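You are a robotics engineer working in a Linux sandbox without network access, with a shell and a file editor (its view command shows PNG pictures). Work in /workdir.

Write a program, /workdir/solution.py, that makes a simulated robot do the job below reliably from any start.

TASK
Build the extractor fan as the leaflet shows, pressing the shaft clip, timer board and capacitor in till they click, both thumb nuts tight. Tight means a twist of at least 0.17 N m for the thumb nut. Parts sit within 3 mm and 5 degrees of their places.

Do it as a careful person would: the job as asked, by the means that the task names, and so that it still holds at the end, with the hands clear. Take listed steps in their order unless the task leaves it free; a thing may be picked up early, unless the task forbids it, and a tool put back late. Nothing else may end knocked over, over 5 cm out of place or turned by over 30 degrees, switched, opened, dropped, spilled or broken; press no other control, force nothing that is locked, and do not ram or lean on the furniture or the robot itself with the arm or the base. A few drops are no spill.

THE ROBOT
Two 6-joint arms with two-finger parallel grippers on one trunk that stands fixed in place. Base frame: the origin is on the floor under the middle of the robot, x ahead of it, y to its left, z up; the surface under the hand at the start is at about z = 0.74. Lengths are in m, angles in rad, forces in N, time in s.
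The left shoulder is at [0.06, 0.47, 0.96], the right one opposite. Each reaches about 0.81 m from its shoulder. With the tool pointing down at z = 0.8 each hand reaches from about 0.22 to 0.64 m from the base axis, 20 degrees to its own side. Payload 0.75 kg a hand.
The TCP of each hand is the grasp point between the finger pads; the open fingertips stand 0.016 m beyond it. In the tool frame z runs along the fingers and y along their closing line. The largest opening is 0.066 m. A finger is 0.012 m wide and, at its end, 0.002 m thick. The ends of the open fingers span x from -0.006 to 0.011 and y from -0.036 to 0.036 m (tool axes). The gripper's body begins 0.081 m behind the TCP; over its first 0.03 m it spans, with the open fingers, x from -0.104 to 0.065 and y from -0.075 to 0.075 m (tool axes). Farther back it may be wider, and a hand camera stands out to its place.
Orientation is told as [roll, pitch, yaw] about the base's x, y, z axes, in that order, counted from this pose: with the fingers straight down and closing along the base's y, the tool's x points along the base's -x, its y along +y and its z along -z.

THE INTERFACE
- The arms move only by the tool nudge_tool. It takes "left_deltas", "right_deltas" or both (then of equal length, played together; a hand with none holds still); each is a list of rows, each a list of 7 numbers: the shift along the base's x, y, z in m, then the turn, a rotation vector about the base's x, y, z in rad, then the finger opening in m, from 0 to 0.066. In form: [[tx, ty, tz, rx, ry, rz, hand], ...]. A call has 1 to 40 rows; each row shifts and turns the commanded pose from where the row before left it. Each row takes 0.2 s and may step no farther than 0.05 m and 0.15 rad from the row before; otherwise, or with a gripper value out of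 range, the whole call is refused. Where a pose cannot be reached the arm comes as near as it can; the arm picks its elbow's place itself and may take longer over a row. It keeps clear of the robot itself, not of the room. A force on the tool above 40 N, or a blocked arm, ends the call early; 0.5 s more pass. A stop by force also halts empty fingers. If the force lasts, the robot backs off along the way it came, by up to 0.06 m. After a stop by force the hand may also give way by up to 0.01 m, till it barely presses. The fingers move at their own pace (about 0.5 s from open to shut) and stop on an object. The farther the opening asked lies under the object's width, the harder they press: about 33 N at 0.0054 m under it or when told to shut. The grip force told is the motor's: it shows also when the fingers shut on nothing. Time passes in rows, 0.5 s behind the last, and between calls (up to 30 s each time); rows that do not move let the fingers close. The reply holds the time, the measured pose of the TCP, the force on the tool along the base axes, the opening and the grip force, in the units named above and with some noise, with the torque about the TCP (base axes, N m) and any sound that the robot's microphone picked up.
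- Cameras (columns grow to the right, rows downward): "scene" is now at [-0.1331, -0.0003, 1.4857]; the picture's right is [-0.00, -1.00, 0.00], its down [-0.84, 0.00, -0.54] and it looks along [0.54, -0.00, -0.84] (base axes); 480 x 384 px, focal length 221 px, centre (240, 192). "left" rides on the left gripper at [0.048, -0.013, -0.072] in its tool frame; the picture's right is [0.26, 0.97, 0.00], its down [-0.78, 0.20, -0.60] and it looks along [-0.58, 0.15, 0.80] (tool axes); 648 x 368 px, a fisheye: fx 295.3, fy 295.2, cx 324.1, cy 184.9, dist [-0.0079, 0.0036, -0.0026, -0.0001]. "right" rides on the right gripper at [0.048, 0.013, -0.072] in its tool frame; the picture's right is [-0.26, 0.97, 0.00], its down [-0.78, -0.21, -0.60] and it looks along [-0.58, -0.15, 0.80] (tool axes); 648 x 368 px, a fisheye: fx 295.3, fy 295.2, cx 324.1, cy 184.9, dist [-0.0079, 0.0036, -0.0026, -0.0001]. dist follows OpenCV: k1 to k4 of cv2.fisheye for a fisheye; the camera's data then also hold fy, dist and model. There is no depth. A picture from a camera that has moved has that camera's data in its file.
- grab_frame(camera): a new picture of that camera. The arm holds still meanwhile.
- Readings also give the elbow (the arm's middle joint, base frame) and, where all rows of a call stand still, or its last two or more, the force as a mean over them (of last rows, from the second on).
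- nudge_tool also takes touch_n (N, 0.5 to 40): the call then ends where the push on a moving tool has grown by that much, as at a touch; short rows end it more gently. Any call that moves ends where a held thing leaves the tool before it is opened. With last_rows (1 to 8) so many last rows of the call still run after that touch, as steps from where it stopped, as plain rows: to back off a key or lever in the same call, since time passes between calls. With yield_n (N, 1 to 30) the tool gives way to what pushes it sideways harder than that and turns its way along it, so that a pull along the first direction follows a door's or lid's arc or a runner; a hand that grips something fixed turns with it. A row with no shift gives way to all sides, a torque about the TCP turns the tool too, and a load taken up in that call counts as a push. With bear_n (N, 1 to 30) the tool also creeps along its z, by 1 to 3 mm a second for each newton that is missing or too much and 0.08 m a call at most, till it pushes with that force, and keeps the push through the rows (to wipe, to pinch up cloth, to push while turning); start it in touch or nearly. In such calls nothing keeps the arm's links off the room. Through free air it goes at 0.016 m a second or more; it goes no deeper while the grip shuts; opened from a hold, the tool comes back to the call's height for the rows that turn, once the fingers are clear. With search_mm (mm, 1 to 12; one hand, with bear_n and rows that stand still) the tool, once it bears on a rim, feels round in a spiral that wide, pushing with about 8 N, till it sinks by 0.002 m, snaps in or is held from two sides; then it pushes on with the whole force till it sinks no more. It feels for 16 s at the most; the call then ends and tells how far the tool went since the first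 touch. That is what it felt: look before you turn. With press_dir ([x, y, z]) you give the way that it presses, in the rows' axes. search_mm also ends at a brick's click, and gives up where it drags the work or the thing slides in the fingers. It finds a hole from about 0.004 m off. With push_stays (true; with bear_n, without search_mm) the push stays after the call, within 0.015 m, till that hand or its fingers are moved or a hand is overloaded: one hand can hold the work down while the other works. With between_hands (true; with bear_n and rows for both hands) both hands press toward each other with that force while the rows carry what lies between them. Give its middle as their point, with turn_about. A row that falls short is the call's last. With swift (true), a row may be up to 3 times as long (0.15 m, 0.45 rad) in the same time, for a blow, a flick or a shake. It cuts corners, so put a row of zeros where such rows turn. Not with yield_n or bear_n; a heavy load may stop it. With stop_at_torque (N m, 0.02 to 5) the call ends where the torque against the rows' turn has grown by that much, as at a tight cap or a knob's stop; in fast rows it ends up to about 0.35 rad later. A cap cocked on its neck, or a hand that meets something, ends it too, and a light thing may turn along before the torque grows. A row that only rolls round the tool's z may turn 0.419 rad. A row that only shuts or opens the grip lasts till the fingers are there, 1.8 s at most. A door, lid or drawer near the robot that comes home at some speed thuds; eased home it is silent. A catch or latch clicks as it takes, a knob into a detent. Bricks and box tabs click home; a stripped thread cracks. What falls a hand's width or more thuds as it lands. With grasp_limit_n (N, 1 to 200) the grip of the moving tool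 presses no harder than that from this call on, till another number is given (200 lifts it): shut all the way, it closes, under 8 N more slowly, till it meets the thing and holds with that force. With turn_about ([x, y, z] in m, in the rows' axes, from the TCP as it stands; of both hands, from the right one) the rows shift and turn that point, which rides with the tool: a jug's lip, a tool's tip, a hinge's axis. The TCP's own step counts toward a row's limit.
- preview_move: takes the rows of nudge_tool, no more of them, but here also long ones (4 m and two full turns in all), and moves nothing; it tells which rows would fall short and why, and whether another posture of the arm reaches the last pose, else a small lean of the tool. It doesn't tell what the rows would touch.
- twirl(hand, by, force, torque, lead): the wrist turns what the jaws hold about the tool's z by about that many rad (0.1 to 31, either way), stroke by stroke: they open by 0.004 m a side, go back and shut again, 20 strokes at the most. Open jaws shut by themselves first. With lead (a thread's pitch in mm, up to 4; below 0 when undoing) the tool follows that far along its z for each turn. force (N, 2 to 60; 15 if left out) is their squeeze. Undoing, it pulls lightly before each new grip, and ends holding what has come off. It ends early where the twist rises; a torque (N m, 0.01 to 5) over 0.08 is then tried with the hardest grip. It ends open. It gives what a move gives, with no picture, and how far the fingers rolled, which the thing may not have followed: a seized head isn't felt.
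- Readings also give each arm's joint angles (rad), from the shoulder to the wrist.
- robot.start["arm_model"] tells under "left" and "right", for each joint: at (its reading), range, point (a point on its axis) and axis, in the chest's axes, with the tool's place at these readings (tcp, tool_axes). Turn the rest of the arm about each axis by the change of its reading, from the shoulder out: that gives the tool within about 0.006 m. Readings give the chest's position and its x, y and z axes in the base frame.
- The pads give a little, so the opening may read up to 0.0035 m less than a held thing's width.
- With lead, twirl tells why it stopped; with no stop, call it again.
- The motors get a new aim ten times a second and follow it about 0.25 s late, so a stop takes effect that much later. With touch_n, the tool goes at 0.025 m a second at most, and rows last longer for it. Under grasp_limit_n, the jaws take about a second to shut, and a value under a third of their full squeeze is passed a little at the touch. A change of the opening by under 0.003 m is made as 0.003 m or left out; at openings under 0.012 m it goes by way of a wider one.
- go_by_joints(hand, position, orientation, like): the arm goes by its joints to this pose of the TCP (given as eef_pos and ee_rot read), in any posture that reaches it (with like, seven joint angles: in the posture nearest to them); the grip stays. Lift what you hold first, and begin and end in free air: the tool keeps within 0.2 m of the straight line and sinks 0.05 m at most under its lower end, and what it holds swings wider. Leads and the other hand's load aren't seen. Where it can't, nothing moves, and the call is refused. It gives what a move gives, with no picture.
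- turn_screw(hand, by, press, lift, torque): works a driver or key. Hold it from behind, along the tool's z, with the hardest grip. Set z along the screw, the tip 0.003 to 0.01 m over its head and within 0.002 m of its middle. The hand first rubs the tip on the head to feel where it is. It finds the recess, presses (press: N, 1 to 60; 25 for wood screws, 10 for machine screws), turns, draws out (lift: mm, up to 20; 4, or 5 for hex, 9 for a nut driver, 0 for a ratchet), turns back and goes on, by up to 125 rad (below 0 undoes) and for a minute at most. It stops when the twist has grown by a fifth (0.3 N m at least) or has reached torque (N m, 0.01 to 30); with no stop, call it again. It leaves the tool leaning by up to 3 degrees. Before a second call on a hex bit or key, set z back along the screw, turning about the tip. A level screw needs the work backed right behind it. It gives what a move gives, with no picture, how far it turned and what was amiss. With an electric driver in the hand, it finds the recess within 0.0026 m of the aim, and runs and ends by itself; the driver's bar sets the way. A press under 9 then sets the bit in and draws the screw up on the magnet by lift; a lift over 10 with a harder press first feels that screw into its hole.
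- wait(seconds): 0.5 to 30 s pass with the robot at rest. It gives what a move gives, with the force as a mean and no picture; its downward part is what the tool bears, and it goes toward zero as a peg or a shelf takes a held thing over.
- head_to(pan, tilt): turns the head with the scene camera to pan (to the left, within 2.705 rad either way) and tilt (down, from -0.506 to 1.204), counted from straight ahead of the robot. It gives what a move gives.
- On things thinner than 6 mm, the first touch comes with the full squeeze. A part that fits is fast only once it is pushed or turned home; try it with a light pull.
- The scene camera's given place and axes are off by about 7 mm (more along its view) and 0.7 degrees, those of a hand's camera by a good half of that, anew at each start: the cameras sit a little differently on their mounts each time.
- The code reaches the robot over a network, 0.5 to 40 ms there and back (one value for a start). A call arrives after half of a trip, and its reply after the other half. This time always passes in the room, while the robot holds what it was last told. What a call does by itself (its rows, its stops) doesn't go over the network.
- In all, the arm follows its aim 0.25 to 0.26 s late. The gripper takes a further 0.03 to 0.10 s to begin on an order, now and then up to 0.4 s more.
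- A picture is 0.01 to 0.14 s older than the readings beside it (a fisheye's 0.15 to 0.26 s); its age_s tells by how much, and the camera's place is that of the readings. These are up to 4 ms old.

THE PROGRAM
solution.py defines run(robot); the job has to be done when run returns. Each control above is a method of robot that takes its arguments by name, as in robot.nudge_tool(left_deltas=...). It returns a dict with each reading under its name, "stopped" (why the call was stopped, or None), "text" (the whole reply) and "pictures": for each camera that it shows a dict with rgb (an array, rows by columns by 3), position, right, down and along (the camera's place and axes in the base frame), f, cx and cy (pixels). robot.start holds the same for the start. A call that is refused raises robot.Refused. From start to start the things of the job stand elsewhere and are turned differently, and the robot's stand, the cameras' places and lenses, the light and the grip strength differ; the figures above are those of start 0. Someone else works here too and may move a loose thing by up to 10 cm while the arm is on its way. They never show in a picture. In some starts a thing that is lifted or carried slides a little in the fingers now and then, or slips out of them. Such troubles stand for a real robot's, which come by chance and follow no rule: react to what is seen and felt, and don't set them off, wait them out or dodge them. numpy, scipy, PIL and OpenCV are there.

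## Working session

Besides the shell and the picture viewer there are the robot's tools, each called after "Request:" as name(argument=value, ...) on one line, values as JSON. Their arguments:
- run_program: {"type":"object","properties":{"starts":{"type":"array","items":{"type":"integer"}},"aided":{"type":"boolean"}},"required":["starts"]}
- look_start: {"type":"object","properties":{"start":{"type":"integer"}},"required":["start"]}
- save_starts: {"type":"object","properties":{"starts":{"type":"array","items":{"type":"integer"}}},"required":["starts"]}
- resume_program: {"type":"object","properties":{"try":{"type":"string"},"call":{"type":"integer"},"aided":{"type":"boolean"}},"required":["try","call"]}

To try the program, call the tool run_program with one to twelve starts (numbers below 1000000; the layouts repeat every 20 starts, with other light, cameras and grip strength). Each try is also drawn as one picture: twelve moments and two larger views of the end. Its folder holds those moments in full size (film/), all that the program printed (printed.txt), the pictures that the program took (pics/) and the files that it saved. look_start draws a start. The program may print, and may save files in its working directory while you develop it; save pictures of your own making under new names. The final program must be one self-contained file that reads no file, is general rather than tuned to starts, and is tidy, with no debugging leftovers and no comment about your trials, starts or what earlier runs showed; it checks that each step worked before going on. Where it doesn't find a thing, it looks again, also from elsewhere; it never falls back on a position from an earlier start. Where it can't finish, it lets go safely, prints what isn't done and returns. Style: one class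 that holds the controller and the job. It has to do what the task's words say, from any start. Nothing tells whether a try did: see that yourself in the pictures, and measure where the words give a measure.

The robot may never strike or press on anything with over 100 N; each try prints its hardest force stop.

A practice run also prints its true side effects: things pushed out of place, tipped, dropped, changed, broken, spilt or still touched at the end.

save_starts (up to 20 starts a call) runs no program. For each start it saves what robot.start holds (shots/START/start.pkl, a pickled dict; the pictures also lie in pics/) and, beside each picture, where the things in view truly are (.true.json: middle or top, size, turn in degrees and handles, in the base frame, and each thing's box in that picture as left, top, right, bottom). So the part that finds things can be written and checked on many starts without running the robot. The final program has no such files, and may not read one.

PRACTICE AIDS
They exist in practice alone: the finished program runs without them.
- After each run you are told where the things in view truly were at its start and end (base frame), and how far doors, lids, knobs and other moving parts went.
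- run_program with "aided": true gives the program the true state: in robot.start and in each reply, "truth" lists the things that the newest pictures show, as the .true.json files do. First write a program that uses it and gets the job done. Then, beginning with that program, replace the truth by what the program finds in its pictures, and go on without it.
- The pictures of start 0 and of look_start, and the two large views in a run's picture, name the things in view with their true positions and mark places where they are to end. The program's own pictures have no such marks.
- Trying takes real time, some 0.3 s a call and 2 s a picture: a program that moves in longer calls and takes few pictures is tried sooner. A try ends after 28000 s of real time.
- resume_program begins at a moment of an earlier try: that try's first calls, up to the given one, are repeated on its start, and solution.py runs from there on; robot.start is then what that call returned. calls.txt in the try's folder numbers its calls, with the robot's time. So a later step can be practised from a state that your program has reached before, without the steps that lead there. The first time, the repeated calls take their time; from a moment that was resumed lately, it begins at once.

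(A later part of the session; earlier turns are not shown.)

```bash
cd /workdir && cat src/a_geom.py src/d_robot.py
```

```text
"""Builds the extractor fan. All lengths are in mm and all poses are 4x4 matrices in the base frame."""
from functools import cache

import cv2
import numpy as np
from scipy.optimize import least_squares
from scipy.sparse.csgraph import dijkstra
from scipy.spatial import ConvexHull
from scipy.spatial.transform import Rotation

TABLE = 740.0
HANDS = ("left", "right")
OTHER = {"left": "right", "right": "left"}
SHOULDER = {"left": np.array([60.0, 470.0]), "right": np.array([60.0, -470.0])}
SHOULDER_HEIGHT, UPPER_ARM, ELBOW_OFFSET, FOREARM, HAND_LENGTH, REACH = 960.0, 305.8, 0.196, 300.0, 199.8, 598.0
TOOL_DOWN = np.diag([-1.0, 1.0, -1.0, 1.0])
JOINTS = [0, 1, 3, 4, 5, 6]
STIFFNESS = np.array([200.0, 200.0, 260.0, 55.0, 55.0, 55.0]) * 1000
OPEN = 66.0
TIP = 16.0
inv = np.linalg.inv
norm = np.linalg.norm


# ---------------------------------------------------------------- geometry

def pose(shift=(0, 0, 0), turn=(0, 0, 0)):
    """The pose that turns by a rotation vector and then shifts."""
    matrix = np.eye(4)
    matrix[:3, :3] = cv2.Rodrigues(np.array(turn, float))[0]
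    matrix[:3, 3] = shift
    return matrix


def flat(x, y, yaw=0.0, z=TABLE):
    return pose((x, y, z), (0, 0, yaw))


def raised(matrix, height):
    return pose((0, 0, height)) @ matrix


def turn_of(matrix):
    return Rotation.from_matrix(matrix[:3, :3]).as_rotvec()


def twist_of(matrix):
    return np.r_[matrix[:3, 3], turn_of(matrix)]


def yaw_of(matrix):
    return np.arctan2(matrix[1, 0], matrix[0, 0])


def tilt_of(matrix):
    return np.arccos(np.clip(matrix[2, 2], -1, 1))


def apply(matrix, points):
    return np.asarray(points, float) @ matrix[:3, :3].T + matrix[:3, 3]


def wrap(angle):
    return (angle + np.pi) % (2 * np.pi) - np.pi


def between(first, second, share):
    """The pose a share of the way from the first to the second."""
    matrix = pose(turn=share * turn_of(second @ inv(first))) @ first
    matrix[:3, 3] = first[:3, 3] + share * (second[:3, 3] - first[:3, 3])
    return matrix


def straight(start, end, pace):
    """Poses along a straight line, no more than pace apart."""
    count = int(max(norm(end[:3, 3] - start[:3, 3]) / pace, norm(turn_of(end @ inv(start))) / 0.1)) + 1
    return [between(start, end, (i + 1) / count) for i in range(count)]


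def lean_of(tool):
    return np.arccos(np.clip(-tool[..., 2, 2], -1, 1))


def heading_of(tool):
    return np.arctan2(-tool[0, 1], tool[1, 1])


def tool_at(point, heading, lean=0.0):
    """A tool pose whose camera looks toward heading and whose fingers lean that way."""
    return pose(point, (0, 0, heading)) @ pose(turn=(0, -lean, 0)) @ TOOL_DOWN


def bearing(hand, point):
    away = np.asarray(point)[:2] - SHOULDER[hand]
    return np.arctan2(away[1], away[0])


def span(hand, point):
    return norm(np.asarray(point)[:2] - SHOULDER[hand])


def arm_line(hand, wrists):
    """Points along the outer half of an arm, as seen from above."""
    return np.linspace(wrists, (wrists + SHOULDER[hand]) / 2, 4)


def shortfall(value, ample, least):
    """A cost that grows as a value sinks below what is ample; it is infinite below the least."""
    return np.where(value > least, 2 * ((ample - value).clip(0) / (ample - least)) ** 2, np.inf)


def nearest_hand(point):
    return min(HANDS, key=lambda hand: span(hand, point))


def upright(hand, point, spin):
    return tool_at(point, bearing(hand, point) + spin)


def postures(hand, tools):
    """The elbow-up joint angles for many tool poses, and how far the wrist is then from the shoulder."""
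    side = 1 if hand == "left" else -1
    x, y, z = (tools[:, :3, 3] - HAND_LENGTH * tools[:, :3, 2] - np.r_[SHOULDER[hand], SHOULDER_HEIGHT]).T
    swing, slope, far = np.arctan2(y, x), np.arctan2(np.hypot(x, y), z), norm([x, y, z], axis=0)
    upper, lower = (np.arccos(np.clip((a * a + far * far - b * b) / (2 * a * far), -1, 1))
                    for a, b in ((UPPER_ARM, FOREARM), (FOREARM, UPPER_ARM)))
    forearm = Rotation.from_euler("ZY", np.c_[swing, slope + lower]).as_matrix()
    wrist = forearm.transpose(0, 2, 1) @ tools[:, :3, :3]
    return np.c_[-side * swing, slope - upper - ELBOW_OFFSET, upper + lower + ELBOW_OFFSET,
                 -side * np.arctan2(wrist[:, 1, 2], wrist[:, 0, 2]), np.arccos(wrist[:, 2, 2].clip(-1, 1)),
                 -side * np.arctan2(wrist[:, 2, 1], -wrist[:, 2, 0])], far


def strain(hand, tools):
    """How awkward tool poses are for an arm; infinite where it can't take them safely."""
    joints, far = postures(hand, tools)
    swing, shoulder, elbow, roll, pitch, spin = joints.T
    fine = (far < REACH) & (np.abs(swing) < 1.9) & (shoulder > -0.7) & (shoulder < 1.225) & (elbow < 2.6) \
        & (np.abs(roll) < 1.3) & (pitch > 0.15) & (pitch < 2.08) & (np.abs(spin) < 2.9)
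    cost = ((far - 570).clip(0) / 28) ** 2 + 0.03 * spin ** 2 + 2 * (np.abs(spin) - 2.4).clip(0) + 0.3 * roll ** 2 \
        + 2 * (0.6 - pitch).clip(0) + 12 * (shoulder - 1.09).clip(0) + 200 * (shoulder - 1.185).clip(0)
    return np.where(fine, cost, np.inf)


def effort(hand, tools):
    """The strain at tool poses and on the way up from them."""
    every = tools.reshape(-1, 4, 4)
    return ((strain(hand, every) + strain(hand, raised(every, 45))) / 2).reshape(tools.shape[:-2])


def within_reach(hand, tool):
    """The pose, drawn toward the shoulder if the arm is too short for it."""
    away = tool[:3, 3] - HAND_LENGTH * tool[:3, 2] - np.r_[SHOULDER[hand], SHOULDER_HEIGHT]
    excess = norm(away[:2]) - np.sqrt((REACH - 1) ** 2 - away[2] ** 2)
    return pose(np.r_[-max(excess, 0) * away[:2] / norm(away[:2]), 0]) @ tool


def circle(radius, z=0.0, centre=(0, 0), count=16, start=0.0, end=360.0):
    angle = np.radians(start + (np.arange(count) + 0.5) / count * (end - start))
    return np.c_[centre[0] + radius * np.cos(angle), centre[1] + radius * np.sin(angle), np.full(count, z)]


def corners(xs, ys, zs):
    return np.array([(x, y, z) for x in xs for y in ys for z in zs], float)


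def solid(*points):
    """The convex hull of the points: its bounding planes and its corners."""
    hull = ConvexHull(np.vstack(points))
    return np.unique(np.round(hull.equations, 5), axis=0), hull.points[hull.vertices]


def box(xs, ys, zs):
    return solid(corners(xs, ys, zs))


def drum(radius, low, high, centre=(0, 0)):
    return solid(circle(radius, low, centre, 20), circle(radius, high, centre, 20))


def tube(inner, outer, low, high, centre=(0, 0), start=0, end=360):
    return [solid(*[circle(r, z, centre, 2, a - 7.5, a + 22.5) for r in (inner, outer) for z in (low, high)])
            for a in range(start, end, 15)]


def hidden(points, eye, solids, margin=-0.4):
    """Which points have one of the solids between them and the eye."""
    covered = np.zeros(len(points), bool)
    for planes, _ in solids:
        here = points @ planes[:, :3].T + planes[:, 3] - margin
        slope = (eye - points) @ planes[:, :3].T + 1e-9
        cross = -here / slope
        enter = np.where(slope < 0, cross, 0).max(1).clip(0)
        leave = np.where(slope > 0, cross, 1).min(1).clip(None, 1)
        covered |= enter < leave
    return covered


# ---------------------------------------------------------------- pictures

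def project(lens, points):
    """Pixels of points given in the axes of a fisheye camera."""
    fx, fy, cx, cy, k1, k2, k3, k4 = lens
    radius = np.hypot(points[..., 0], points[..., 1]) + 1e-9
    angle = np.arctan2(radius, points[..., 2])
    square = angle * angle
    scale = angle * (1 + square * (k1 + square * (k2 + square * (k3 + square * k4)))) / radius
    return np.stack([fx * scale * points[..., 0] + cx, fy * scale * points[..., 1] + cy], -1)


def rays(lens, pixels):
    fx, fy, cx, cy, k1, k2, k3, k4 = lens
    x, y = (pixels[..., 0] - cx) / fx, (pixels[..., 1] - cy) / fy
    bent = angle = np.hypot(x, y) + 1e-9
    for _ in range(4):
        square = angle * angle
        angle = bent / (1 + square * (k1 + square * (k2 + square * (k3 + square * k4))))
    return np.stack([np.sin(angle) * x / bent, np.sin(angle) * y / bent, np.cos(angle)], -1)


def sample(image, pixels):
    count = pixels.size // 2
    grid = np.zeros((count + -count % 1024, 2), np.float32)
    grid[:count] = pixels.reshape(-1, 2)
    values = cv2.remap(image, grid.reshape(-1, 1024, 2), None, cv2.INTER_LINEAR, borderMode=cv2.BORDER_REPLICATE)
    return values.reshape((-1,) + image.shape[2:])[:count].reshape(pixels.shape[:-1] + image.shape[2:])


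def in_frame(lens, pixels, border=4):
    u, v = pixels[..., 0], pixels[..., 1]
    inside = (u > border) & (u < 647 - border) & (v > border) & (v < 367 - border)
    return inside & (np.hypot(u - lens[2], v - lens[3]) < 316 - border)


def features(rgb):
    """Brightness and two colour contrasts; edges are looked for in these."""
    red, green, blue = cv2.split(np.sqrt(rgb.astype(np.float32) + 6) * 22)
    colour = cv2.GaussianBlur(cv2.merge([red - blue, green - (red + blue) / 2]), (0, 0), 0.7)
    return np.dstack([(red + green + blue) / 3, colour * 1.2])


class FanBuilder:
    """Drives both arms, keeps track of the parts and builds the fan."""

    class Failed(Exception):
        """A step did not work."""

    class Lost(Failed):
        """The named thing is not where it should be."""

    def __init__(self, robot):
        self.robot = robot
        self.reading = dict(robot.start)
        self.chain = {hand: self.read_chain(hand) for hand in HANDS}
        self.zero = {hand: np.zeros(6) for hand in HANDS}
        self.mount = {hand: self.read_mount(hand) for hand in HANDS}
        self.mount_error = {hand: np.zeros(6) for hand in HANDS}
        self.aim = {hand: pose(self.read_pose(hand)[:3, 3]) @ TOOL_DOWN for hand in HANDS}
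        self.opening = {hand: OPEN for hand in HANDS}
        self.lag = {hand: np.array([[0, -6, 2, 0, -20, 0], [5.5, 13, 7, 2.5, 2.5, 5]]).T / 1000 for hand in HANDS}
        self.lag_doubt = {hand: np.tile(np.diag([0.01, 0.003]) ** 2, (6, 1, 1)) for hand in HANDS}
        self.sightings = []
        self.housing_moves = 0
        self.clicked = False
        self.where = {}
        self.fitted = []
        self.turned = dict.fromkeys(NUTS, 0.0)
        self.twists = {name: [0.0] for name in NUTS}
        self.held = dict.fromkeys(HANDS)
        self.taken = dict.fromkeys(HANDS)
        self.source = dict.fromkeys(HANDS)
#INIT

    # ------------------------------------------------------------ kinematics

    def read_chain(self, hand):
        arm = self.reading["arm_model"][hand]
        chest = np.eye(4)
        chest[:3, :3] = np.transpose(self.reading["chest axes"])
        chest[:3, 3] = np.multiply(self.reading["chest position"], 1000)
        tool = pose(np.multiply(arm["tcp"], 1000), Rotation.from_matrix(np.transpose(arm["tool_axes"])).as_rotvec())
        axes = np.array(arm["axis"])[JOINTS] @ chest[:3, :3].T
        return {"at": np.array(arm["at"])[JOINTS], "range": np.array(arm["range"])[JOINTS], "tool": chest @ tool,
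                "points": apply(chest, np.array(arm["point"])[JOINTS] * 1000), "axes": axes / norm(axes, axis=1)[:, None]}

    def read_pose(self, hand):
        turn = Rotation.from_euler("xyz", self.reading[hand + "_ee_rot"]).as_rotvec()
        return pose(np.multiply(self.reading[hand + "_eef_pos"], 1000), turn) @ TOOL_DOWN

    def read_mount(self, hand):
        picture = self.reading["pictures"][hand]
        turn = Rotation.from_matrix(np.transpose([picture[key] for key in ("right", "down", "along")])).as_rotvec()
        return inv(self.read_pose(hand)) @ pose(np.multiply(picture["position"], 1000), turn)

    def forward(self, hand, joints):
        """The tool pose at these joint angles, and its Jacobian."""
        chain = self.chain[hand]
        moved, points, axes = np.eye(4), np.empty((6, 3)), np.empty((6, 3))
        for i, angle in enumerate(joints - chain["at"]):
            points[i], axes[i] = apply(moved, chain["points"][i]), moved[:3, :3] @ chain["axes"][i]
            step = pose(turn=axes[i] * angle)
            step[:3, 3] = points[i] - step[:3, :3] @ points[i]
            moved = step @ moved
        tool = moved @ chain["tool"]
        return tool, np.vstack([np.cross(axes, tool[:3, 3] - points).T, axes.T])

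    def solve(self, hand, target, joints):
        """Joint angles near the given ones for a tool pose, and by how much they miss it."""
        weights = np.array([1, 1, 1, 200, 200, 200])
        low, high = self.chain[hand]["range"].T
        for _ in range(30):
            tool, jacobian = self.forward(hand, joints)
            miss = np.r_[target[:3, 3] - tool[:3, 3], cv2.Rodrigues(target[:3, :3] @ tool[:3, :3].T)[0][:, 0]] * weights
            if norm(miss) < 0.02:
                break
            jacobian = jacobian * weights[:, None]
            step = np.linalg.solve(jacobian.T @ jacobian + 20 * np.eye(6), jacobian.T @ miss)
            joints = np.clip(joints + step * min(1, 0.4 / np.abs(step).max()), low + 0.01, high - 0.01)
        return joints, norm(miss)

    def joints(self, hand):
        """The joint angles as the motors tell them."""
        return self.solve(hand, self.read_pose(hand), np.array(self.reading[hand + "_joint angles"])[JOINTS])[0]

    def tool(self, hand):
        """Where the tool truly is."""
        return self.forward(hand, self.joints(hand) + self.zero[hand])[0]

    def width(self, hand):
        return self.reading[hand + "_width"] * 1000

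    # ------------------------------------------------------------ motion

    def call(self, control, **arguments):
        try:
            reply = getattr(self.robot, control)(**arguments)
        except self.robot.Refused as refusal:
            raise self.Failed(f"{control} was refused: {refusal}") from refusal
        self.reading.update(reply)
        self.clicked |= any(text.startswith("heard") and "snap" in text for text in reply["text"].split("\n"))
        return reply

    def resync(self, hand):
        """Takes up the commanded pose again after the robot has changed it by itself."""
        self.aim[hand] = self.forward(hand, self.joints(hand) + self.lag[hand][:, 0])[0]
        self.lag_doubt[hand][:, 0, 0] += 0.02 ** 2

    def send(self, hand, aims, **options):
        """Commands these poses one after the other; tells whether all of them were played."""
        rows, last = [], self.aim[hand]
        for aim in aims:
            shift, turn = (aim[:3, 3] - last[:3, 3]) / 1000, turn_of(aim @ inv(last))
            pieces = int(max(norm(shift) / 0.049, norm(turn) / 0.148)) + 1
            rows += [[*map(float, np.r_[shift, turn] / pieces), self.opening[hand] / 1000]] * pieces
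            last = aim
        self.aim[hand] = last
        rows += [[0.0] * 6 + [self.opening[hand] / 1000]] * 2
        for first in range(0, len(rows), 40):
            reply = self.call("nudge_tool", **{hand + "_deltas": rows[first:first + 40]}, **options)
            if reply["stopped"] or "out of reach" in reply["text"]:
                for each in HANDS:
                    self.resync(each)
                if self.held[hand] and "left the tool" in str(reply["stopped"]):
                    self.lose(hand)
                return False
        return True

    def drive(self, hand, course, loads=None, learn=True):
        """Follows true joint angles, leading each joint by its sag and friction and by the load it is to exert."""
        start = last = self.joints(hand) + self.zero[hand]
        side, aims = np.zeros(6), []
        for i, joints in enumerate(course):
            side = np.clip(side + (joints - last) / 0.0012, -1, 1)
            asked = joints - self.zero[hand] + self.lag[hand][:, 0] + self.lag[hand][:, 1] * side
            if loads is not None:
                asked = asked + self.forward(hand, joints)[1].T @ loads[i] / STIFFNESS
            aims.append(self.forward(hand, asked)[0])
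            last = joints
        done = self.send(hand, aims)
        if done and learn:
            self.learn_lag(hand, asked, side, self.joints(hand) + self.zero[hand] - start)
        return done

    def learn_lag(self, hand, asked, side, travel):
        """A Kalman step on each joint's sag and friction."""
        behind = asked - self.joints(hand)
        for i in range(6):
            doubt = self.lag_doubt[hand][i]
            doubt += np.diag([0.0007 ** 2 + (0.012 * norm(travel[:3])) ** 2, 0.0003 ** 2])
            way = side[i] if abs(side[i]) == 1 else np.sign(travel[i]) * (abs(travel[i]) > 0.004)
            if way:
                row = np.array([1, way])
                gain = doubt @ row / (row @ doubt @ row + 0.002 ** 2)
                self.lag[hand][i] += gain * (behind[i] - row @ self.lag[hand][i])
                self.lag[hand][i, 1] = np.clip(self.lag[hand][i, 1], 0.001, 0.04)
                doubt -= np.outer(gain, row @ doubt)

    def course(self, hand, targets):
        joints, course = self.joints(hand) + self.zero[hand], []
        for target in targets:
            joints = self.solve(hand, target, joints)[0]
            course.append(joints)
        return course

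    def move(self, hand, target, pace=25.0, learn=True):
        """A straight move at so many mm a row."""
        return self.drive(hand, self.course(hand, straight(self.tool(hand), target, pace)), learn=learn)

    def settle(self, hand, target, slack=0.5, tries=6, point=(0, 0, TIP)):
        """Corrects till the given point of the tool is within slack of where the target pose puts it."""
        for _ in range(tries):
            tool = self.tool(hand)
            miss = apply(target, point) - apply(tool, point)
            if norm(miss * (1, 1, 0.6)) < slack and norm(turn_of(target @ inv(tool))) < 0.012 + 0.01 * slack:
                return True
            self.move(hand, target)
        return False

    def travel(self, hand, target, gap=25.0):
        """Goes up, across by the joints and down to the target, clear of everything known."""
        heights, skin = widened(self.heights(), 14), np.vstack([finger_skin(self.opening[hand])[::3], HAND_SKIN])
        if self.held[hand]:
            name, hold = self.held[hand]
            skin = np.vstack([skin, apply(hold, footprint(name))])
        for _ in range(3):
            start = self.tool(hand)
            begin, end = postures(hand, np.array([within_reach(hand, start), within_reach(hand, target)]))[0]
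            count = int(max(norm(target[:3, 3] - start[:3, 3]) / 30, np.abs(end - begin).max() / 0.11)) + 2
            across = [self.forward(hand, joints)[0] for joints in np.linspace(begin, end, count)]
            level = max(tool[2, 3] + gap - headroom(heights, apply(tool, skin)) for tool in across)
            across = [within_reach(hand, raised(tool, max(level, z) - tool[2, 3]))
                      for tool, z in zip(across, np.linspace(start[2, 3], target[2, 3], count))]
            if self.drive(hand, self.course(hand, straight(start, across[0], 15) + across[1:]
                                            + straight(across[-1], target, 15))):
                return
        raise self.Failed("the arm did not get through")

    def press(self, hand, target, force, rows=3, before=0.0):
        """Aims at the target and bears down on what is in the way, from one force to another."""
        joints = self.course(hand, [target])[0]
        loads = [np.array([0, 0, -f, 0, 0, 0]) for f in np.linspace(before, force, rows + 1)[1:]]
        return self.drive(hand, [joints] * rows, loads, learn=False)

    def grip(self, hand, opening, force=None):
        self.opening[hand] = float(np.clip(opening, 0, OPEN))
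        self.send(hand, [self.aim[hand]], **({} if force is None else {"grasp_limit_n": force}))
        return self.width(hand)

    # ------------------------------------------------------------ seeing and calibrating

    def look(self, hand):
        picture = self.call("grab_frame", camera=hand)["pictures"][hand]
        view = {"hand": hand, "rgb": picture["rgb"], "features": features(picture["rgb"]), "joints": self.joints(hand),
                "lens": (picture["f"], picture["fy"], picture["cx"], picture["cy"], *picture["dist"]),
                "fingers": fingers(self.width(hand)), "width": self.width(hand)}
        view["tints"], view["shown"] = tints(self.locate_view(view))
        return view

    def camera(self, hand, joints, zero, error):
        tool = self.forward(hand, joints + zero)[0]
        return tool, tool @ pose(error[:3]) @ self.mount[hand] @ pose(turn=error[3:])

    def locate_view(self, view):
        hand = view["hand"]
        view["tool"], view["camera"] = self.camera(hand, view["joints"], self.zero[hand], self.mount_error[hand])
        return view

    def sight_housing(self, view, sigma, tries):
        """Measures the camera against the housing and keeps that for the calibration."""
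        axes = pose(self.where["housing"][:3, 3] + (0, 0, 50))
        found = fit(view, SHAPES["housing"], self.where["housing"], sigma, axes, tries=tries)
        if found["match"] < 0.5 or found["found"] < 70:
            return False
        spread = inv(found["information"] * 2 + np.diag([0.01] * 3 + [100] * 3)) + np.diag([0.15] * 3 + [0.001] * 3) ** 2
        self.sightings.append({"hand": view["hand"], "joints": view["joints"], "stand": self.housing_moves,
                               "seen": inv(view["camera"]) @ found["place"], "root": np.linalg.cholesky(inv(spread)).T})
        self.calibrate()
        return True

    def calibrate(self):
        """Finds the joints' zeros, the cameras' seats and the housing's places that fit all sightings."""
        stands = sorted({s["stand"] for s in self.sightings})
        spread = np.tile([0.02, 0.006, 0.006, 0.035, 0.03, 0.04, 2.5, 2.5, 2.5, 0.006, 0.006, 0.006], 2)
        guess = [np.r_[self.zero[hand], self.mount_error[hand]] for hand in HANDS]
        for stand in stands:
            s = next(s for s in self.sightings if s["stand"] == stand)
            hand = s["hand"]
            place = self.camera(hand, s["joints"], self.zero[hand], self.mount_error[hand])[1] @ s["seen"]
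            guess.append([place[0, 3], place[1, 3], yaw_of(place)])

        def misses(x):
            out = [x[:24] / spread]
            for s in self.sightings:
                own = x[12 * HANDS.index(s["hand"]):][:12]
                seen = self.camera(s["hand"], s["joints"], own[:6], own[6:])[1] @ s["seen"]
                true = flat(*x[24 + 3 * stands.index(s["stand"]):][:3])
                shift = apply(seen, (0, 0, 50)) - apply(true, (0, 0, 50))
                out.append(s["root"] @ np.r_[shift, cv2.Rodrigues(seen[:3, :3] @ true[:3, :3].T)[0][:, 0]])
            return np.concatenate(out)

        scale = np.r_[spread, [5, 5, 0.05] * len(stands)]
        x = least_squares(misses, np.concatenate(guess), x_scale=scale, loss="soft_l1", f_scale=2, max_nfev=15).x
        for i, hand in enumerate(HANDS):
            self.zero[hand], self.mount_error[hand] = x[12 * i:12 * i + 6], x[12 * i + 6:12 * i + 12]
        self.put("housing", flat(*x[-3:]))
        return norm(misses(x)[24:].reshape(-1, 6), axis=1)

    def weed_sightings(self):
        """Drops the sightings that don't agree with the others."""
        while self.sightings:
            errors = self.calibrate()
            worst = self.sightings[errors.argmax()]
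            if errors.max() < 7 or sum(s["hand"] == worst["hand"] and s["stand"] == worst["stand"] for s in self.sightings) < 4:
                self.note("calibrated", errors, *[np.r_[self.zero[h] * 1000, self.mount_error[h][:3]] for h in HANDS])
                return
            del self.sightings[errors.argmax()]
```

```bash
cd /workdir && cat dev/hooks.py dev/full.py build.py dv.py | head -260; cat st.sh
```

```text
import pickle, time, traceback
np.set_printoptions(precision=2,suppress=True,linewidth=220)
NAMES={'fan housing':'housing','draught flap':'flap','rubber motor mount':'mount','fan motor':'motor','blue impeller':'impeller','grey inlet ring':'ring','round lint filter':'filter','grille cover':'cover','red shaft clip':'clip','timer board':'board','capacitor':'capacitor','thumb nut':'nut','small slotted holder':'holder','leaflet':'leaflet'}
class Dev(FanBuilder):
    def __init__(self,robot):
        self.f=open('out.txt','w'); self.n=0; self.views=[]; self.truth=robot.start.get('truth',[]); self.t0=time.process_time()
        super().__init__(robot)
    def log(self,*a): print('[%d %.0fs]'%(self.n,self.reading['t']),*[round(float(x),2) if isinstance(x,(float,np.floating)) else x for x in a],file=self.f,flush=True)
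    def call(self,control,**k):
        r=super().call(control,**k); self.n+=1
        if control=='grab_frame': self.pic={a:b for a,b in r['pictures'][k['camera']].items() if a!='rgb'}
        if r.get('truth'): self.truth=r['truth']
        if control!='grab_frame':
            odd=[l for l in r['text'].split('\n') if l and not l.startswith(('t:','left_','right_','chest','head','left joints','right joints'))]
            if odd or r['stopped']: self.log('  !!',control,r['stopped'],odd)
        return r
    def look(self,hand,*a,**k):
        v=super().look(hand,*a,**k); v['n']=self.n; v['pic']=self.pic; v['read']={a:b for a,b in self.reading.items() if a.startswith(hand)}
        import copy
        self.views.append({**{a:b for a,b in v.items() if a not in('features','fingers','rgb','tints','shown')},'jpg':cv2.imencode('.png',v['rgb'])[1],'truth':self.truth,'where':copy.deepcopy(self.where),'held':copy.deepcopy(self.held),'fitted':list(self.fitted)})
        return v
    def tr(self,name):
        return [(np.array(t['centre'])*1000,t['yaw'],t['tilt']) for t in self.truth if NAMES.get(t['name'])==name]
    def true_place(self,name,i=0):
        c,yaw,tilt=self.tr(name)[i]; yaw=np.radians(yaw)
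        if name=='housing': return flat(c[0],c[1],yaw)@pose((0,-11.5,0))
        return flat(c[0],c[1],yaw,750. if name in('flap','board') else TABLE)
    def save(self):
        self.log('cpu',time.process_time()-self.t0)
        pickle.dump(self.views[85:170],open('views2.pkl','wb')); pickle.dump(self.views[170:],open('views3.pkl','wb'))
        pickle.dump(dict(views=self.views[:85],zero=self.zero,merr=self.mount_error,mount=self.mount,lag=self.lag,chain=self.chain),open('views.pkl','wb'))
    def state(self,name):
        pickle.dump({k:v for k,v in self.__dict__.items() if k not in('robot','f','views','reading','persist') and not callable(v)}|{'reading':{a:b for a,b in self.reading.items() if a not in('pictures','truth')}},open(name,'wb'))
def _note(self,*w):
    out=[]
    for x in w:
        if isinstance(x,dict): out+=[x['change'][:3],np.degrees(x['change'][3:]),'found %.0f match %.2f'%(x['found'],x['match'])]; self.views[-1].setdefault('fits',[]).append((w[1],x['place']))
        else: out.append(x)
    self.log(*out)
Dev.note=_note
def calib(b,h):
    H=b.where['housing']; c=H[:3,3]; az=bearing(h,c)
    for dh,lean,back,z in ((0,0.1,40,170),(0.9,0.0,20,140),(-0.9,0.0,20,140),(0,0.5,110,130),(0.7,0.45,90,150),(-0.7,0.45,90,150),(1.9,0,10,140),(-1.9,0,10,140)):
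        hd=az+dh; T0=tool_at(c+[0,0,z]-back*np.array([np.cos(hd),np.sin(hd),0]),hd,lean); T=within_reach(h,T0)
        if not np.isfinite(strain(h,T[None])[0]) or (norm(T-T0)>60 and abs(dh)>1): continue
        b.travel(h,T); v=b.look(h); n=sum(s['hand']==h for s in b.sightings)
        ok=b.sight_housing(v,(10,10,6,3,3,3) if n<3 else (3,3,3,1,1,1),3000 if n<3 else 600)
        if not ok: b.log('sight failed',dh,lean)
    b.log(h,b.zero[h]*1000,b.mount_error[h][:3],b.mount_error[h][3:]*1000,b.where['housing'][:2,3],norm(b.calibrate(),axis=1))
def take_truth(b):
    for n in NAMES.values():
        for i,(c,yaw,tilt) in enumerate(b.tr(n)):
            if n=='leaflet': continue
            T=b.true_place(n,i)
            if n=='capacitor': T=T@pose((0,0,12.5),(0,np.pi/2,0))@pose((0,0,-27))
            if n=='board': T=T@pose((-5.5,0,0),(0,0.02,0))
            k=n
            if n=='nut': k='nut 1' if 'nut 1' not in b.where or norm(b.where['nut 1'][:2,3]-T[:2,3])<5 else 'nut 2'
            b.where.setdefault(k,T)
def aided_start(b):
    take_truth(b)
    for h in HANDS: b.park(h)
    for h in HANDS:
        for y in(100,400):
            b.travel(h,tool_at((380,y if h=='left' else -y,1020),0,0.2)); b.look(h); take_truth(b)
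        b.park(h)
    b.log(sorted(b.where))
def run(robot):
    if STATE:
        import base64,zlib
        b=Dev.__new__(Dev); d=pickle.loads(zlib.decompress(base64.b64decode(STATE)))
        b.__dict__.update(d); b.robot=robot; b.f=open('out.txt','w'); b.views=[]; b.reading={**d.get('reading',{}),**robot.start}; b.t0=time.process_time()
        if 'left_eef_pos' not in b.reading: b.reading.update(robot.wait(seconds=0.5)); b.n+=1
    else: b=Dev(robot)
    try: experiment(b)
    except Exception: b.log(traceback.format_exc()); print('EXC',traceback.format_exc()[-300:])
    b.state(f'state{b.n}.pkl'); b.save()
def true_rel(b,n):
    if b.tr(kind_of(n)) and b.tr('housing'):
        for c,yaw,tilt in b.tr(kind_of(n)): b.log('TRUE',n,apply(inv(b.true_place('housing')),c),round(yaw-b.tr('housing')[0][1]),tilt,'H',b.tr('housing')[0][:2])
MID={'housing':(0,11.5,42),'flap':(0,0,31),'mount':(0,0,8.6),'motor':(0,0,23),'impeller':(0,0,10.5),'ring':(0,0,7),'filter':(0,0,7),'cover':(0,0,20.4),'clip':(0,0,6),'board':(5.6,0,29),'capacitor':(0,0,27),'nut':(0,0,7)}
def _check(self,hand,view):
    FanBuilder.check_hold(self,hand,view)
    view=self.views[-1]; n,hold=self.held[hand]; P=view['tool']@hold; c=apply(P,MID[kind_of(n)]); T=self.tr(kind_of(n))
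    if T:
        t=min(T,key=lambda t:norm(t[0]-c)); e=c-t[0]
        if n!='housing' and self.tr('housing') and norm(c[:2]-self.where['housing'][:2,3])<130:
            F=dict(self.views[-1].get('fits',[])); e[:2]-=(apply(self.where['housing'],MID['housing'])-self.tr('housing')[0][0])[:2]
        else: e[:2]=0
        self.log('inhand',n,'below tcp',view['tool'][2,3]-t[0][2],'tilt',t[2],np.degrees(tilt_of(P)),'err',e,'w',self.width(hand))
Dev.check_hold=_check
def experiment(b):
    """whole job with truth logging where available"""
    persist=b.persist
    def p(step,*a):
        b.log('=====',step.__name__,*a); b.state(f'state{b.n}.pkl')
        try: persist(step,*a)
        except b.Failed as e: b.log('FAILED',e); raise
        if a: true_rel(b,a[0])
        if a and a[0]=='filter':
            for n in ('mount','flap','motor','impeller','clip','board','capacitor','ring'): true_rel(b,n)
        if step.__name__=='find_parts' and b.truth:
            T={}
            for v in b.views:
                b.truth=v['truth']
                for n in b.where:
                    if b.tr(kind_of(n)): T[n]=min([(round(norm(apply(b.where[n],footprint(n).mean(0))[:2]-c[:2]))) for c,_,_ in b.tr(kind_of(n))]+[T.get(n,999)])
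            b.log('errors',T)
    b.persist=p
    b.build()
"""python3 build.py [dev/eX.py [runs/RUN/stateN.pkl]]"""
import sys,glob,re,base64,zlib
src=''.join(open(f).read() for f in sorted(glob.glob('src/*.py'))).replace('#INIT\n','')
open('core.py','w').write(src)
if len(sys.argv)>1:
    src=src+open('dev/hooks.py').read()+open(sys.argv[1]).read()
    src+='\nSTATE=%r\n'%(base64.b64encode(zlib.compress(open(sys.argv[2],'rb').read())) if len(sys.argv)>2 else None)
open('solution.py','w').write(src); compile(src,'solution.py','exec')
"dev helpers for offline work"
import pickle,sys,json,glob,cv2,numpy as np
from core import *
import core
np.set_printoptions(precision=2,suppress=True,linewidth=200)
class FakeRobot:
    def __init__(s,start): s.start=pickle.load(open(f'shots/{start%20}/start.pkl','rb'))
def load(run):
    d=pickle.load(open(f'runs/{run}/views.pkl','rb'))
    for f in sorted(glob.glob(f'runs/{run}/views[23].pkl')): d['views']+=pickle.load(open(f,'rb'))
    b=FanBuilder(FakeRobot(int(run.split('start')[1])))
    b.chain=d['chain']; b.mount=d['mount']; b.zero=d['zero']; b.mount_error=d['merr']
    for v in d['views']:
        v['rgb']=cv2.imdecode(v['jpg'],1); v['fingers']=fingers(v['width'])
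    return b,d['views']
def feat(v):
    if 'features' not in v: v['features']=features(v['rgb']); v['tints'],v['shown']=tints(v)
    return v
def overlay(v,items,scale=2,crop=None,blockers=()):
    im=cv2.resize(v['rgb'][...,::-1],None,fx=scale,fy=scale,interpolation=cv2.INTER_CUBIC)
    allp=[]
    for k,(shape,place) in enumerate(items):
        e=visible_edges(v,shape,place,blockers)
        p=project(v['lens'],apply(inv(v['camera']),e[:,:3])); allp.append(p)
        for u in (p+0.5)*scale-0.5: cv2.circle(im,(int(u[0]*16),int(u[1]*16)),12,[(0,0,255),(0,255,0),(255,0,255)][k%3],-1,cv2.LINE_AA,4)
    if crop is not None:
        c=np.vstack(allp).mean(0)*scale if crop is not None and len(np.vstack(allp)) else np.array([324,184])*scale
        im=cv2.getRectSubPix(im,(crop[0],crop[1]),(float(c[0]),float(c[1])))
    return im[::-1,::-1]
def montage(ims,cols,name='pics/m.png'):
    h=max(i.shape[0] for i in ims); w=max(i.shape[1] for i in ims)
    rows=(len(ims)+cols-1)//cols; M=np.zeros((rows*h,cols*w,3),np.uint8)
    for k,i in enumerate(ims): M[k//cols*h:k//cols*h+i.shape[0],k%cols*w:k%cols*w+i.shape[1]]=i
    cv2.imwrite(name,M)
def ortho(v,T,z,xr,yr,s=4,grid=10):
    xs=np.arange(xr[0],xr[1],1/s); ys=np.arange(yr[1],yr[0],-1/s); X,Y=np.meshgrid(xs,ys)
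    P=apply(inv(v['camera'])@T,np.dstack([X,Y,np.full_like(X,z)]).reshape(-1,3)); u=project(v['lens'],P).reshape(X.shape+(2,)).astype(np.float32)
    im=cv2.remap(v['rgb'][...,::-1].copy(),u,None,cv2.INTER_CUBIC)
    if grid:
        for x in range(int(np.ceil(xr[0]/grid))*grid,int(xr[1]),grid):
            for y in range(int(np.ceil(yr[0]/grid))*grid,int(yr[1]),grid): cv2.circle(im,(int((x-xr[0])*s),int((yr[1]-y)*s)),3 if x==0 or y==0 else 1,(0,0,255),-1)
    return im
def show(run,ns,scale=0.9,cols=2,crop=None,name='pics/m.png'):
    b,V=load(run); ims=[]
    for v in V:
        if v['n'] in ns:
            im=np.ascontiguousarray(overlay(v,[(SHAPES[kind_of(n)],T) for n,T in v.get('fits',[])],scale,crop if v.get('fits') else None) if v.get('fits') or not crop else cv2.getRectSubPix(overlay(v,[],scale),crop,(324*scale,184*scale)))
            cv2.putText(im,str(v['n']),(3,15),0,.55,(0,255,255),2); ims.append(im)
    montage(ims,cols,name)
if __name__=='__main__':
    a=sys.argv; show(a[1],eval(a[2]),*map(eval,a[3:]))
#!/bin/bash
# st.sh RUN "step" [maxlines]: log of one step
awk -v p="$2" '/=====/{on=($0 ~ p)} on' runs/$1/out.txt | grep -vE "\] (candidate|study${4})" | cut -c1-${W:-135} | head -${3:-60}
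```

```bash
cd /workdir && W=190 ./st.sh 040_start126 "install clip" 60; echo; W=190 ./st.sh 040_start123 "fasten nut 2" 80
```

```text
[473 766s] ===== install clip
[473 766s] route clip left 4 7.22 [510. 150. 740.] False
[475 772s] spot clip [ 1.45 -0.7  -1.06] [-0.    0.01  0.  ] found 36 match 0.88
[479 776s] spot clip [0.2  0.34 0.01] [ 0.   -0.01 -0.  ] found 34 match 0.83
[485 783s] grip clip 13.9 33.1 [-0.42  1.32  0.26 -0.01 -0.01  0.  ]
[487 785s] hold clip [-0.37  0.26 -0.41] [-0.01  0.01  0.02] found 22 match 0.83 slid [-0.32  0.22 -0.6 ] [-0.01  0.37  0.01] found 22 match 0.84
[487 785s] inhand clip below tcp 12.43 tilt 0 0.29 err [ 0.    0.   -0.41] w 13.9
[489 790s] hold clip [-0.35  0.37 -0.57] [-0.04 -0.18  0.04] found 24 match 0.93 slid [-0.33  0.37 -0.64] [-0.05 -0.61  0.05] found 25 match 0.95
[489 790s] inhand clip below tcp 12.16 tilt 1 1.25 err [ 0.    0.   -0.67] w 14.1
[493 795s] lower [0.19 0.91 4.2 ] [-2.95, 1.3, 1.08]
[494 797s] lower [0.2  0.81 2.9 ] [-0.36, 0.88, 1.93]
[495 798s] lower [0.43 0.72 2.83] [-1.72, 1.0, 3.19]
[497 802s] route clip left 0 1.85 [316.99  70.78 781.31] True
[499 807s] spot clip [ 0.52  1.76 -0.29] [-0.   -0.02  0.  ] found 31 match 0.76
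[502 809s] spot clip [ 0.34  0.02 -0.58] [-0.01 -0.02 -0.  ] found 35 match 0.84
[506 814s] grip clip 13.9 32.7 [-0.79  0.49 -1.79  0.    0.    0.  ]
[508 817s] hold clip [-0.01 -0.01 -0.01] [ 0. -0. -0.] found 0 match 0.01 slid [-0.36  0.21 -1.95] [-0.03 -4.57  0.  ] found 16 match 0.82
[509 818s]   !! nudge_tool stopped in row 6 (left hand): the held thing left the tool; the commanded pose is now the measured one ['stopped in row 6 (left hand): the held thing left the tool
[509 818s] LOST clip
[511 821s] found again clip [-34.38  19.65  -0.02]
[511 821s] route clip left 0 1.82 [316.99  70.78 781.31] True
[513 824s] spot clip [ 0.54 -0.47 -0.1 ] [-0.   -0.01  0.  ] found 34 match 0.84
[516 826s] spot clip [ 0.22  0.3  -0.09] [-0.   -0.01 -0.  ] found 36 match 0.88
[519 830s] grip clip 13.8 32.6 [-0.02 -0.71  0.19  0.   -0.01 -0.  ]
[521 832s] hold clip [-0.01  0.22  0.16] [-0.01 -0.1   0.  ] found 14 match 0.70 slid [ 0.62  0.25 -0.37] [-0.03 -4.41 -0.  ] found 17 match 0.84
[521 832s] inhand clip below tcp 12.74 tilt 180 0.21 err [0.   0.   0.27] w 13.8
[523 836s] hold clip [ 0.06  0.31 -0.07] [-0.03  0.02  0.  ] found 16 match 0.79 slid [ 0.6   0.24 -0.78] [-0.03 -2.09 -0.  ] found 16 match 0.80
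[523 836s] inhand clip below tcp 12.37 tilt 180 0.24 err [-0.24 -0.43  0.13] w 13.8
[523 836s] spot housing [-0.1  -0.1  -0.09] [ 0.02  0.04 -0.04] found 177 match 0.88
[530 843s] hold clip [ 0.04  0.26 -0.3 ] [-0.01  0.07  0.  ] found 15 match 0.76 slid [ 0.69  0.13 -1.27] [-0.   -1.18  0.  ] found 17 match 0.83
[530 843s] inhand clip below tcp 12.04 tilt 180 0.13 err [ 0.82 -0.34  0.03] w 13.8
[530 843s] spot housing [0.18 0.01 0.09] [ 0.02 -0.03 -0.01] found 155 match 0.90
[538 853s] lower [ 0.36 -0.34 11.12] [-0.03, -0.1, 0.87]
[539 854s] lower [ 0.46 -0.64 11.12] [-1.29, 1.73, 7.2]
[540 856s] bear 6.0 [0.03 0.54 9.05] [1.16, -1.48, 7.8]
[541 857s] bear 10 [0.14 0.35 9.04] [-1.04, 1.17, 14.56]
[542 859s] bear 10 [0.13 0.54 9.05] [-0.37, 1.42, 11.4]
[543 860s] inserted clip [0. 0. 0.] 9.05
[545 862s] hold clip [ 0.05  0.28 -0.37] [-0.01  0.11  0.  ] found 16 match 0.78 slid [ 0.65  0.17 -1.26] [-0.01 -1.25  0.  ] found 17 match 0.85
[545 862s] inhand clip below tcp 12.45 tilt 180 0.14 err [-0.23 -0.    0.51] w 13.8
[545 862s] spot housing [-0.09 -0.19 -0.06] [-0.02  0.01  0.07] found 160 match 0.90
[555 874s] lower [ 0.31  0.5  11.33] [0.0, 0.74, 1.87]
[556 876s] lower [ 0.64 -0.08 11.2 ] [-0.28, 0.83, 4.61]
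[557 877s] bear 6.0 [ 0.81 -0.03  9.05] [-1.66, 1.78, 8.16]
[558 879s] bear 10 [0.61 0.08 9.14] [1.8, -2.4, 6.98]
[559 880s] bear 10 [0.62 0.08 9.03] [1.11, -1.44, 9.85]
[560 881s] inserted clip [0. 0. 0.] 9.03
[562 883s] hold clip [ 0.03  0.27 -0.25] [-0.03  0.08  0.  ] found 16 match 0.80 slid [ 0.4   0.21 -0.85] [-0.03 -0.45  0.  ] found 17 match 0.86
[562 883s] inhand clip below tcp 12.61 tilt 180 0.22 err [ 0.46 -0.54  0.55] w 13.8
[562 883s] spot housing [ 0.11 -0.09  0.14] [-0.02  0.01 -0.04] found 157 match 0.89
[567 890s] lower [-0.33  1.92 10.71] [-0.19, 0.51, 5.62]
[568 891s] bear 6.0 [-0.12  1.53  8.7 ] [-2.1, 4.04, 10.71]
[569 893s] bear 10 [0.07 1.5  8.63] [-2.54, 4.5, 16.81]
[570 894s] bear 10 [0.17 1.6  8.62] [-2.39, 4.58, 15.22]
[571 896s] inserted clip [0.81 0.59 0.  ] 8.62
[573 898s] hold clip [ 0.04  0.24 -0.35] [-0.02  0.11  0.  ] found 15 match 0.75 slid [ 0.49  0.16 -1.09] [-0.02 -0.5   0.  ] found 17 match 0.85
[573 898s] inhand clip below tcp 11.83 tilt 180 0.07 err [ 0.76  0.13 -0.13] w 13.8
[573 898s] spot housing [ 0.2  -0.08 -0.04] [ 0.06 -0.05 -0.03] found 157 match 0.89
[580 906s] lower [ 0.42 -0.24 11.16] [0.02, 0.03, 1.09]
[581 908s] lower [ 0.53 -0.74 11.05] [-1.49, 2.39, 9.3]

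[859 1414s] ===== fasten nut 2
[859 1414s] route nut 2 left 0 1.84 [293.19 122.14 816.23] True
[862 1424s] spot nut 2 [-0.68  0.13  0.67] [-0.   -0.01  0.  ] found 61 match 0.89
[866 1428s] spot nut 2 [0.17 0.19 0.22] [0.01 0.01 0.  ] found 57 match 0.84
[872 1435s] grip nut 2 22.7 33.3 [-0.37  0.13 -0.86 -0.   -0.    0.  ]
[874 1438s] hold nut 2 [-0.21  0.37 -0.12] [-0.01  0.27 -0.01] found 40 match 0.75 slid [ 0.1   0.38 -0.67] [ 0.03  1.44 -0.01] found 42 match 0.77
[874 1438s] inhand nut 2 below tcp 14.1 tilt 0 0.21 err [0.   0.   1.36] w 22.7
[875 1440s]   !! nudge_tool stopped in row 7 (left hand): the held thing left the tool; the commanded pose is now the measured one ['stopped in row 7 (left hand): the held thing left the too
[875 1440s] LOST nut 2
[877 1442s] found again nut 2 [19.98 94.51 -0.07]
[877 1442s] route nut 2 left 0 1.94 [293.19 122.14 816.23] True
[879 1445s] spot nut 2 [-0.38  0.86 -0.86] [ 0.01  0.03 -0.  ] found 44 match 0.64
[883 1448s] spot nut 2 [ 0.64  0.17 -0.81] [ 0.01  0.01 -0.  ] found 41 match 0.60
[886 1452s] grip nut 2 22.7 32.4 [-0.28  2.61  0.18 -0.   -0.   -0.01]
[888 1455s] hold nut 2 [-0.04  0.27 -0.22] [ 0.02 -0.22 -0.01] found 23 match 0.41 slid [-0.25  0.35 -0.39] [ 0.04  2.36 -0.01] found 28 match 0.50
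[888 1455s] inhand nut 2 below tcp 9.14 tilt 179 0.04 err [ 0.    0.   -2.45] w 22.7
[890 1459s] hold nut 2 [-0.44  0.22 -0.68] [ 0.04  0.08 -0.01] found 13 match 0.23 slid [-0.38  0.14 -1.24] [ 0.02 -1.21 -0.  ] found 15 match 0.26
[890 1459s] inhand nut 2 below tcp 9.26 tilt 179 0.45 err [ 0.2   0.27 -2.33] w 22.7
[890 1459s] spot cover [-0.39  0.64  1.35] [ 0.09  0.02 -0.15] found 128 match 0.72
[898 1468s] hold nut 2 [-0.12  0.09 -0.11] [ 0.    0.02 -0.  ] found 8 match 0.13 slid [-0.64  0.03 -3.09] [ 0.01 -9.92  0.  ] found 14 match 0.25
[898 1468s] inhand nut 2 below tcp 8.6 tilt 179 0.42 err [ 0.51  0.45 -2.99] w 22.7
[898 1468s] spot cover [-0.18  0.22  0.24] [ 0.06 -0.   -0.02] found 115 match 0.80
[902 1473s] lower [-0.06 -0.51  8.81] [0.18, -0.48, 0.32]
[903 1475s] lower [ 0.26 -0.21  4.8 ] [0.48, -0.2, 1.07]
[904 1476s] lower [ 0.47 -0.12  1.08] [0.14, -0.46, 0.73]
[905 1477s] lower [ 0.38  0.38 -2.23] [0.87, -0.04, 2.43]
[905 1477s] inserted nut 2 [0. 0. 0.] -4.23
[905 1477s] pressed nut 2 -4.23 False
[909 1482s] spot cover [0.04 0.73 0.17] [ 0.32  0.25 -0.02] found 216 match 0.80
[909 1482s] spot nut 2 [ 0.35 -0.7   0.63] [ 0.15 -0.01 -0.  ] found 20 match 0.29
[911 1484s] spot cover [-0.26  0.02  0.26] [ 0.14  0.26 -0.05] found 240 match 0.79
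[911 1484s] spot nut 2 [ 0.01 -1.13 -0.9 ] [ 0.31  0.07 -0.  ] found 30 match 0.44
[911 1484s] seated nut 2 [ 0.46  0.69 -5.12] 0.31
[913 1488s] spot cover [ 0.34 -1.36 -1.52] [-0.13 -0.1   0.33] found 190 match 0.78
[913 1488s] spot nut 2 [0.07 1.53 0.49] [-0.26  0.07  0.  ] found 22 match 0.33
[913 1488s] seated nut 2 [-0.91  0.09 -4.63] 0.14
[915 1494s] spot cover [ 0.3   0.25 -0.26] [ 0.29 -0.2  -0.24] found 247 match 0.76
[915 1494s] spot nut 2 [-0.4  -0.61 -0.55] [ 0.09 -0.08 -0.  ] found 35 match 0.51
[915 1494s] seated nut 2 [-0.2   0.01 -5.17] 0.14
[915 1494s] NOT SEATED nut 2
[915 1494s] route nut 2 left 0 1.5 [293.35 122.56 817.81] True
[917 1498s] spot nut 2 [0.75 0.05 0.1 ] [-0.   -0.    0.01] found 18 match 0.27
[917 1498s] LOST nut 2
[935 1528s] found again nut 2 [ 186.83 -297.46  -72.71]
[935 1528s] FAILED no hand gets at the nut 2 or at its place
[936 1535s] cpu 134.61
```

```bash
cd /workdir && grep -E "candidate cover" runs/040_start120/out.txt | head -30; W=190 ./st.sh 040_start131 "install capacitor" 80
```

```text
[58 124s] candidate cover [646. 112.] 0.39 [0.18, 0.15]
[58 124s] candidate cover [610. 580.] 0.3 [0.06, 0.06]
[58 124s] candidate cover [592.  64.] 0.21 [0.1]
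[58 124s] candidate cover [ 778. -620.] 0.19 [0.08]
[58 124s] candidate cover [784. 316.] 0.18 [0.12, 0.09]
[58 124s] candidate cover [592. 160.] 0.17 [0.16, 0.13]
[58 124s] candidate cover [580. 514.] 0.15 [0.07, 0.06]
[58 124s] candidate cover [652. 520.] 0.15 [0.08, 0.09]
[58 124s] candidate cover [250. -14.] 0.14 [0.06, 0.03]
[58 124s] candidate cover [514. 844.] 0.13 [0.08, 0.1]
[58 124s] candidate cover [388. 850.] 0.12 [0.07, 0.08]
[58 124s] candidate cover [ 364. -128.] 0.1 [0.07]
[58 124s] candidate cover [ 706. -620.] 0.09 [0.09, 0.08]
[58 124s] candidate cover [274.  64.] 0.09 [0.07, 0.08]
[58 124s] candidate cover [538. 574.] 0.09 [0.07, 0.04]
[58 124s] candidate cover [448. 808.] 0.09 [0.06, 0.05]
[58 124s] candidate cover [ 352. -200.] 0.08 [0.06]
[58 124s] candidate cover [196. 712.] 0.08 [0.07, 0.04]
[58 124s] candidate cover [ 622. -338.] 0.07 [0.16, 0.15]
[58 124s] candidate cover [664. 184.] 0.07 [0.14, 0.12]
[58 124s] candidate cover [ 784. -422.] 0.07 [0.19, 0.13]
[58 124s] candidate cover [ 514. -302.] 0.07 [0.07, 0.04]
[58 124s] candidate cover [400. 310.] 0.07 [0.04, 0.02]
[58 124s] candidate cover [682. 586.] 0.07 [0.06, 0.07]
[58 124s] candidate cover [322. 820.] 0.07 [0.05, 0.07]
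[58 124s] candidate cover [220. 118.] 0.06 [0.06]
[58 124s] candidate cover [718. 106.] 0.06 [0.13, 0.14]
[84 196s] candidate cover [628. 124.] 0.5 [0.25, 0.18]
[84 196s] candidate cover [784. 322.] 0.23 [0.12, 0.08]
[84 196s] candidate cover [592.  58.] 0.2 [0.11, 0.13]
[461 759s] ===== install capacitor
[461 759s] route cover right 64 1.86 [ 540. -300.  740.] True
[463 764s] spot cover [0.99 0.87 2.02] [ 0.02  0.45 -0.07] found 242 match 0.73
[466 767s] spot cover [-0.39 -0.03  0.15] [0.04 0.2  0.13] found 226 match 0.74
[472 774s] grip cover 34.1 33.3 [ 0.53  1.13  0.5  -0.   -0.   -0.  ]
[474 777s] hold cover [ 0.3  -0.77 -0.2 ] [ 0.2  -0.32  0.01] found 178 match 0.64 slid [ 0.31 -0.78 -0.21] [ 0.19 -0.32  0.01] found 178 match 0.64
[474 777s] inhand cover below tcp 28.83 tilt 0 0.38 err [0.  0.  4.3] w 34.1
[476 780s] hold cover [ 0.25 -0.71 -0.12] [ 0.21 -0.1  -0.02] found 186 match 0.67 slid [ 0.25 -0.72 -0.13] [ 0.21 -0.11 -0.02] found 186 match 0.67
[476 780s] inhand cover below tcp 29.16 tilt 1 0.31 err [0.   0.   4.56] w 34.1
[480 785s] lower [-0.67  0.38  7.85] [-3.22, -1.01, 1.34]
[481 787s] lower [1.49 1.22 8.13] [-0.16, 0.22, 1.54]
[482 788s] lower [0.46 0.46 7.31] [1.04, 1.22, 2.6]
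[483 790s] lower [1.01 0.94 7.35] [-0.68, -0.25, 3.33]
[485 793s] route capacitor right 80 28.95 [ 396.62 -406.5   752.5 ] False
[487 801s] spot capacitor [-0.39 -0.98  1.96] [-0.19 -0.03 -0.63] found 137 match 0.92
[491 804s] spot capacitor [-0.27 -0.16  0.02] [-0.05 -0.01 -0.18] found 138 match 0.92
[499 815s] LOST capacitor
[501 818s] found again capacitor [  6.44 -38.42  -2.31]
[501 818s] face capacitor -1 0.34 0.54
[504 830s] face capacitor 1 0.42 0.53
[504 830s] face capacitor -1 -1.0 0.63
[504 830s] FAILED no hand gets at the capacitor or at its place
[505 836s] cpu 124.11
```

```bash
cd /workdir && for f in runs/0[2-4]*/out.txt; do awk -v f=$f '/=====/{step=$0} /left the tool/{print f, step, substr($0,1,60)}' $f; done | cut -c1-170; ls runs | awk -F_ '{print $1}' | uniq -c | tail -14; ls runs/040_start126
```

```text
runs/020_start0/out.txt  [842 1489s]   !! nudge_tool stopped in row 4 (right hand): t
runs/021_start0/out.txt  [890 1543s]   !! nudge_tool stopped in row 4 (right hand): t
runs/030_start10/out.txt [236 449s] ===== install motor [250 470s]   !! nudge_tool stopped in row 8 (left hand): the
runs/030_start10/out.txt [646 1058s] ===== fasten nut 1 [662 1083s]   !! nudge_tool stopped in row 6 (left hand): th
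runs/031_start15/out.txt [554 881s] ===== install capacitor [647 1155s]   !! nudge_tool stopped in row 8 (left hand): th
runs/031_start9/out.txt [629 1021s] ===== fasten nut 1 [668 1087s]   !! nudge_tool stopped in row 5 (right hand): t
runs/035_start101/out.txt [861 1435s] ===== fasten nut 2 [877 1464s]   !! nudge_tool stopped in row 6 (right hand): t
runs/039_start107/out.txt [285 501s] ===== install impeller [296 518s]   !! nudge_tool stopped in row 8 (left hand): the
runs/039_start107/out.txt [654 1018s] ===== install cover [669 1046s]   !! nudge_tool stopped in row 7 (right hand): t
runs/039_start114/out.txt [479 793s] ===== install ring [489 811s]   !! nudge_tool stopped in row 10 (left hand): th
runs/039_start118/out.txt [67 180s] ===== place_housing [102 232s]   !! nudge_tool stopped in row 8 (left hand): the
runs/040_start123/out.txt [627 1005s] ===== install cover [642 1026s]   !! nudge_tool stopped in row 6 (right hand): t
runs/040_start123/out.txt [859 1414s] ===== fasten nut 2 [875 1440s]   !! nudge_tool stopped in row 7 (left hand): th
runs/040_start126/out.txt [473 766s] ===== install clip [509 818s]   !! nudge_tool stopped in row 6 (left hand): the
runs/040_start128/out.txt [628 1013s] ===== fasten nut 1 [642 1038s]   !! nudge_tool stopped in row 8 (left hand): th
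runs/040_start128/out.txt [628 1013s] ===== fasten nut 1 [657 1057s]   !! nudge_tool stopped in row 4 (left hand): th
runs/040_start135/out.txt [713 1160s] ===== fasten nut 1 [729 1187s]   !! nudge_tool stopped in row 6 (left hand): th
      4 024
      1 025
      1 026
      4 027
      2 028
      1 029
      4 030
      6 031
      1 032
      1 033
      1 034
      6 035
      6 039
     12 040
calls.txt
film
film.png
out.txt
pics
printed.txt
solution.py
state0.pkl
state246.pkl
state306.pkl
state375.pkl
state425.pkl
state473.pkl
state67.pkl
state764.pkl
views.pkl
views2.pkl
views3.pkl
```

```bash
cd /workdir && python3 dv.py 040_start126 "(499,502,508,511,513,516,521,523,530)" 3 3 "(420,300)"
```

```text
(no output)
```

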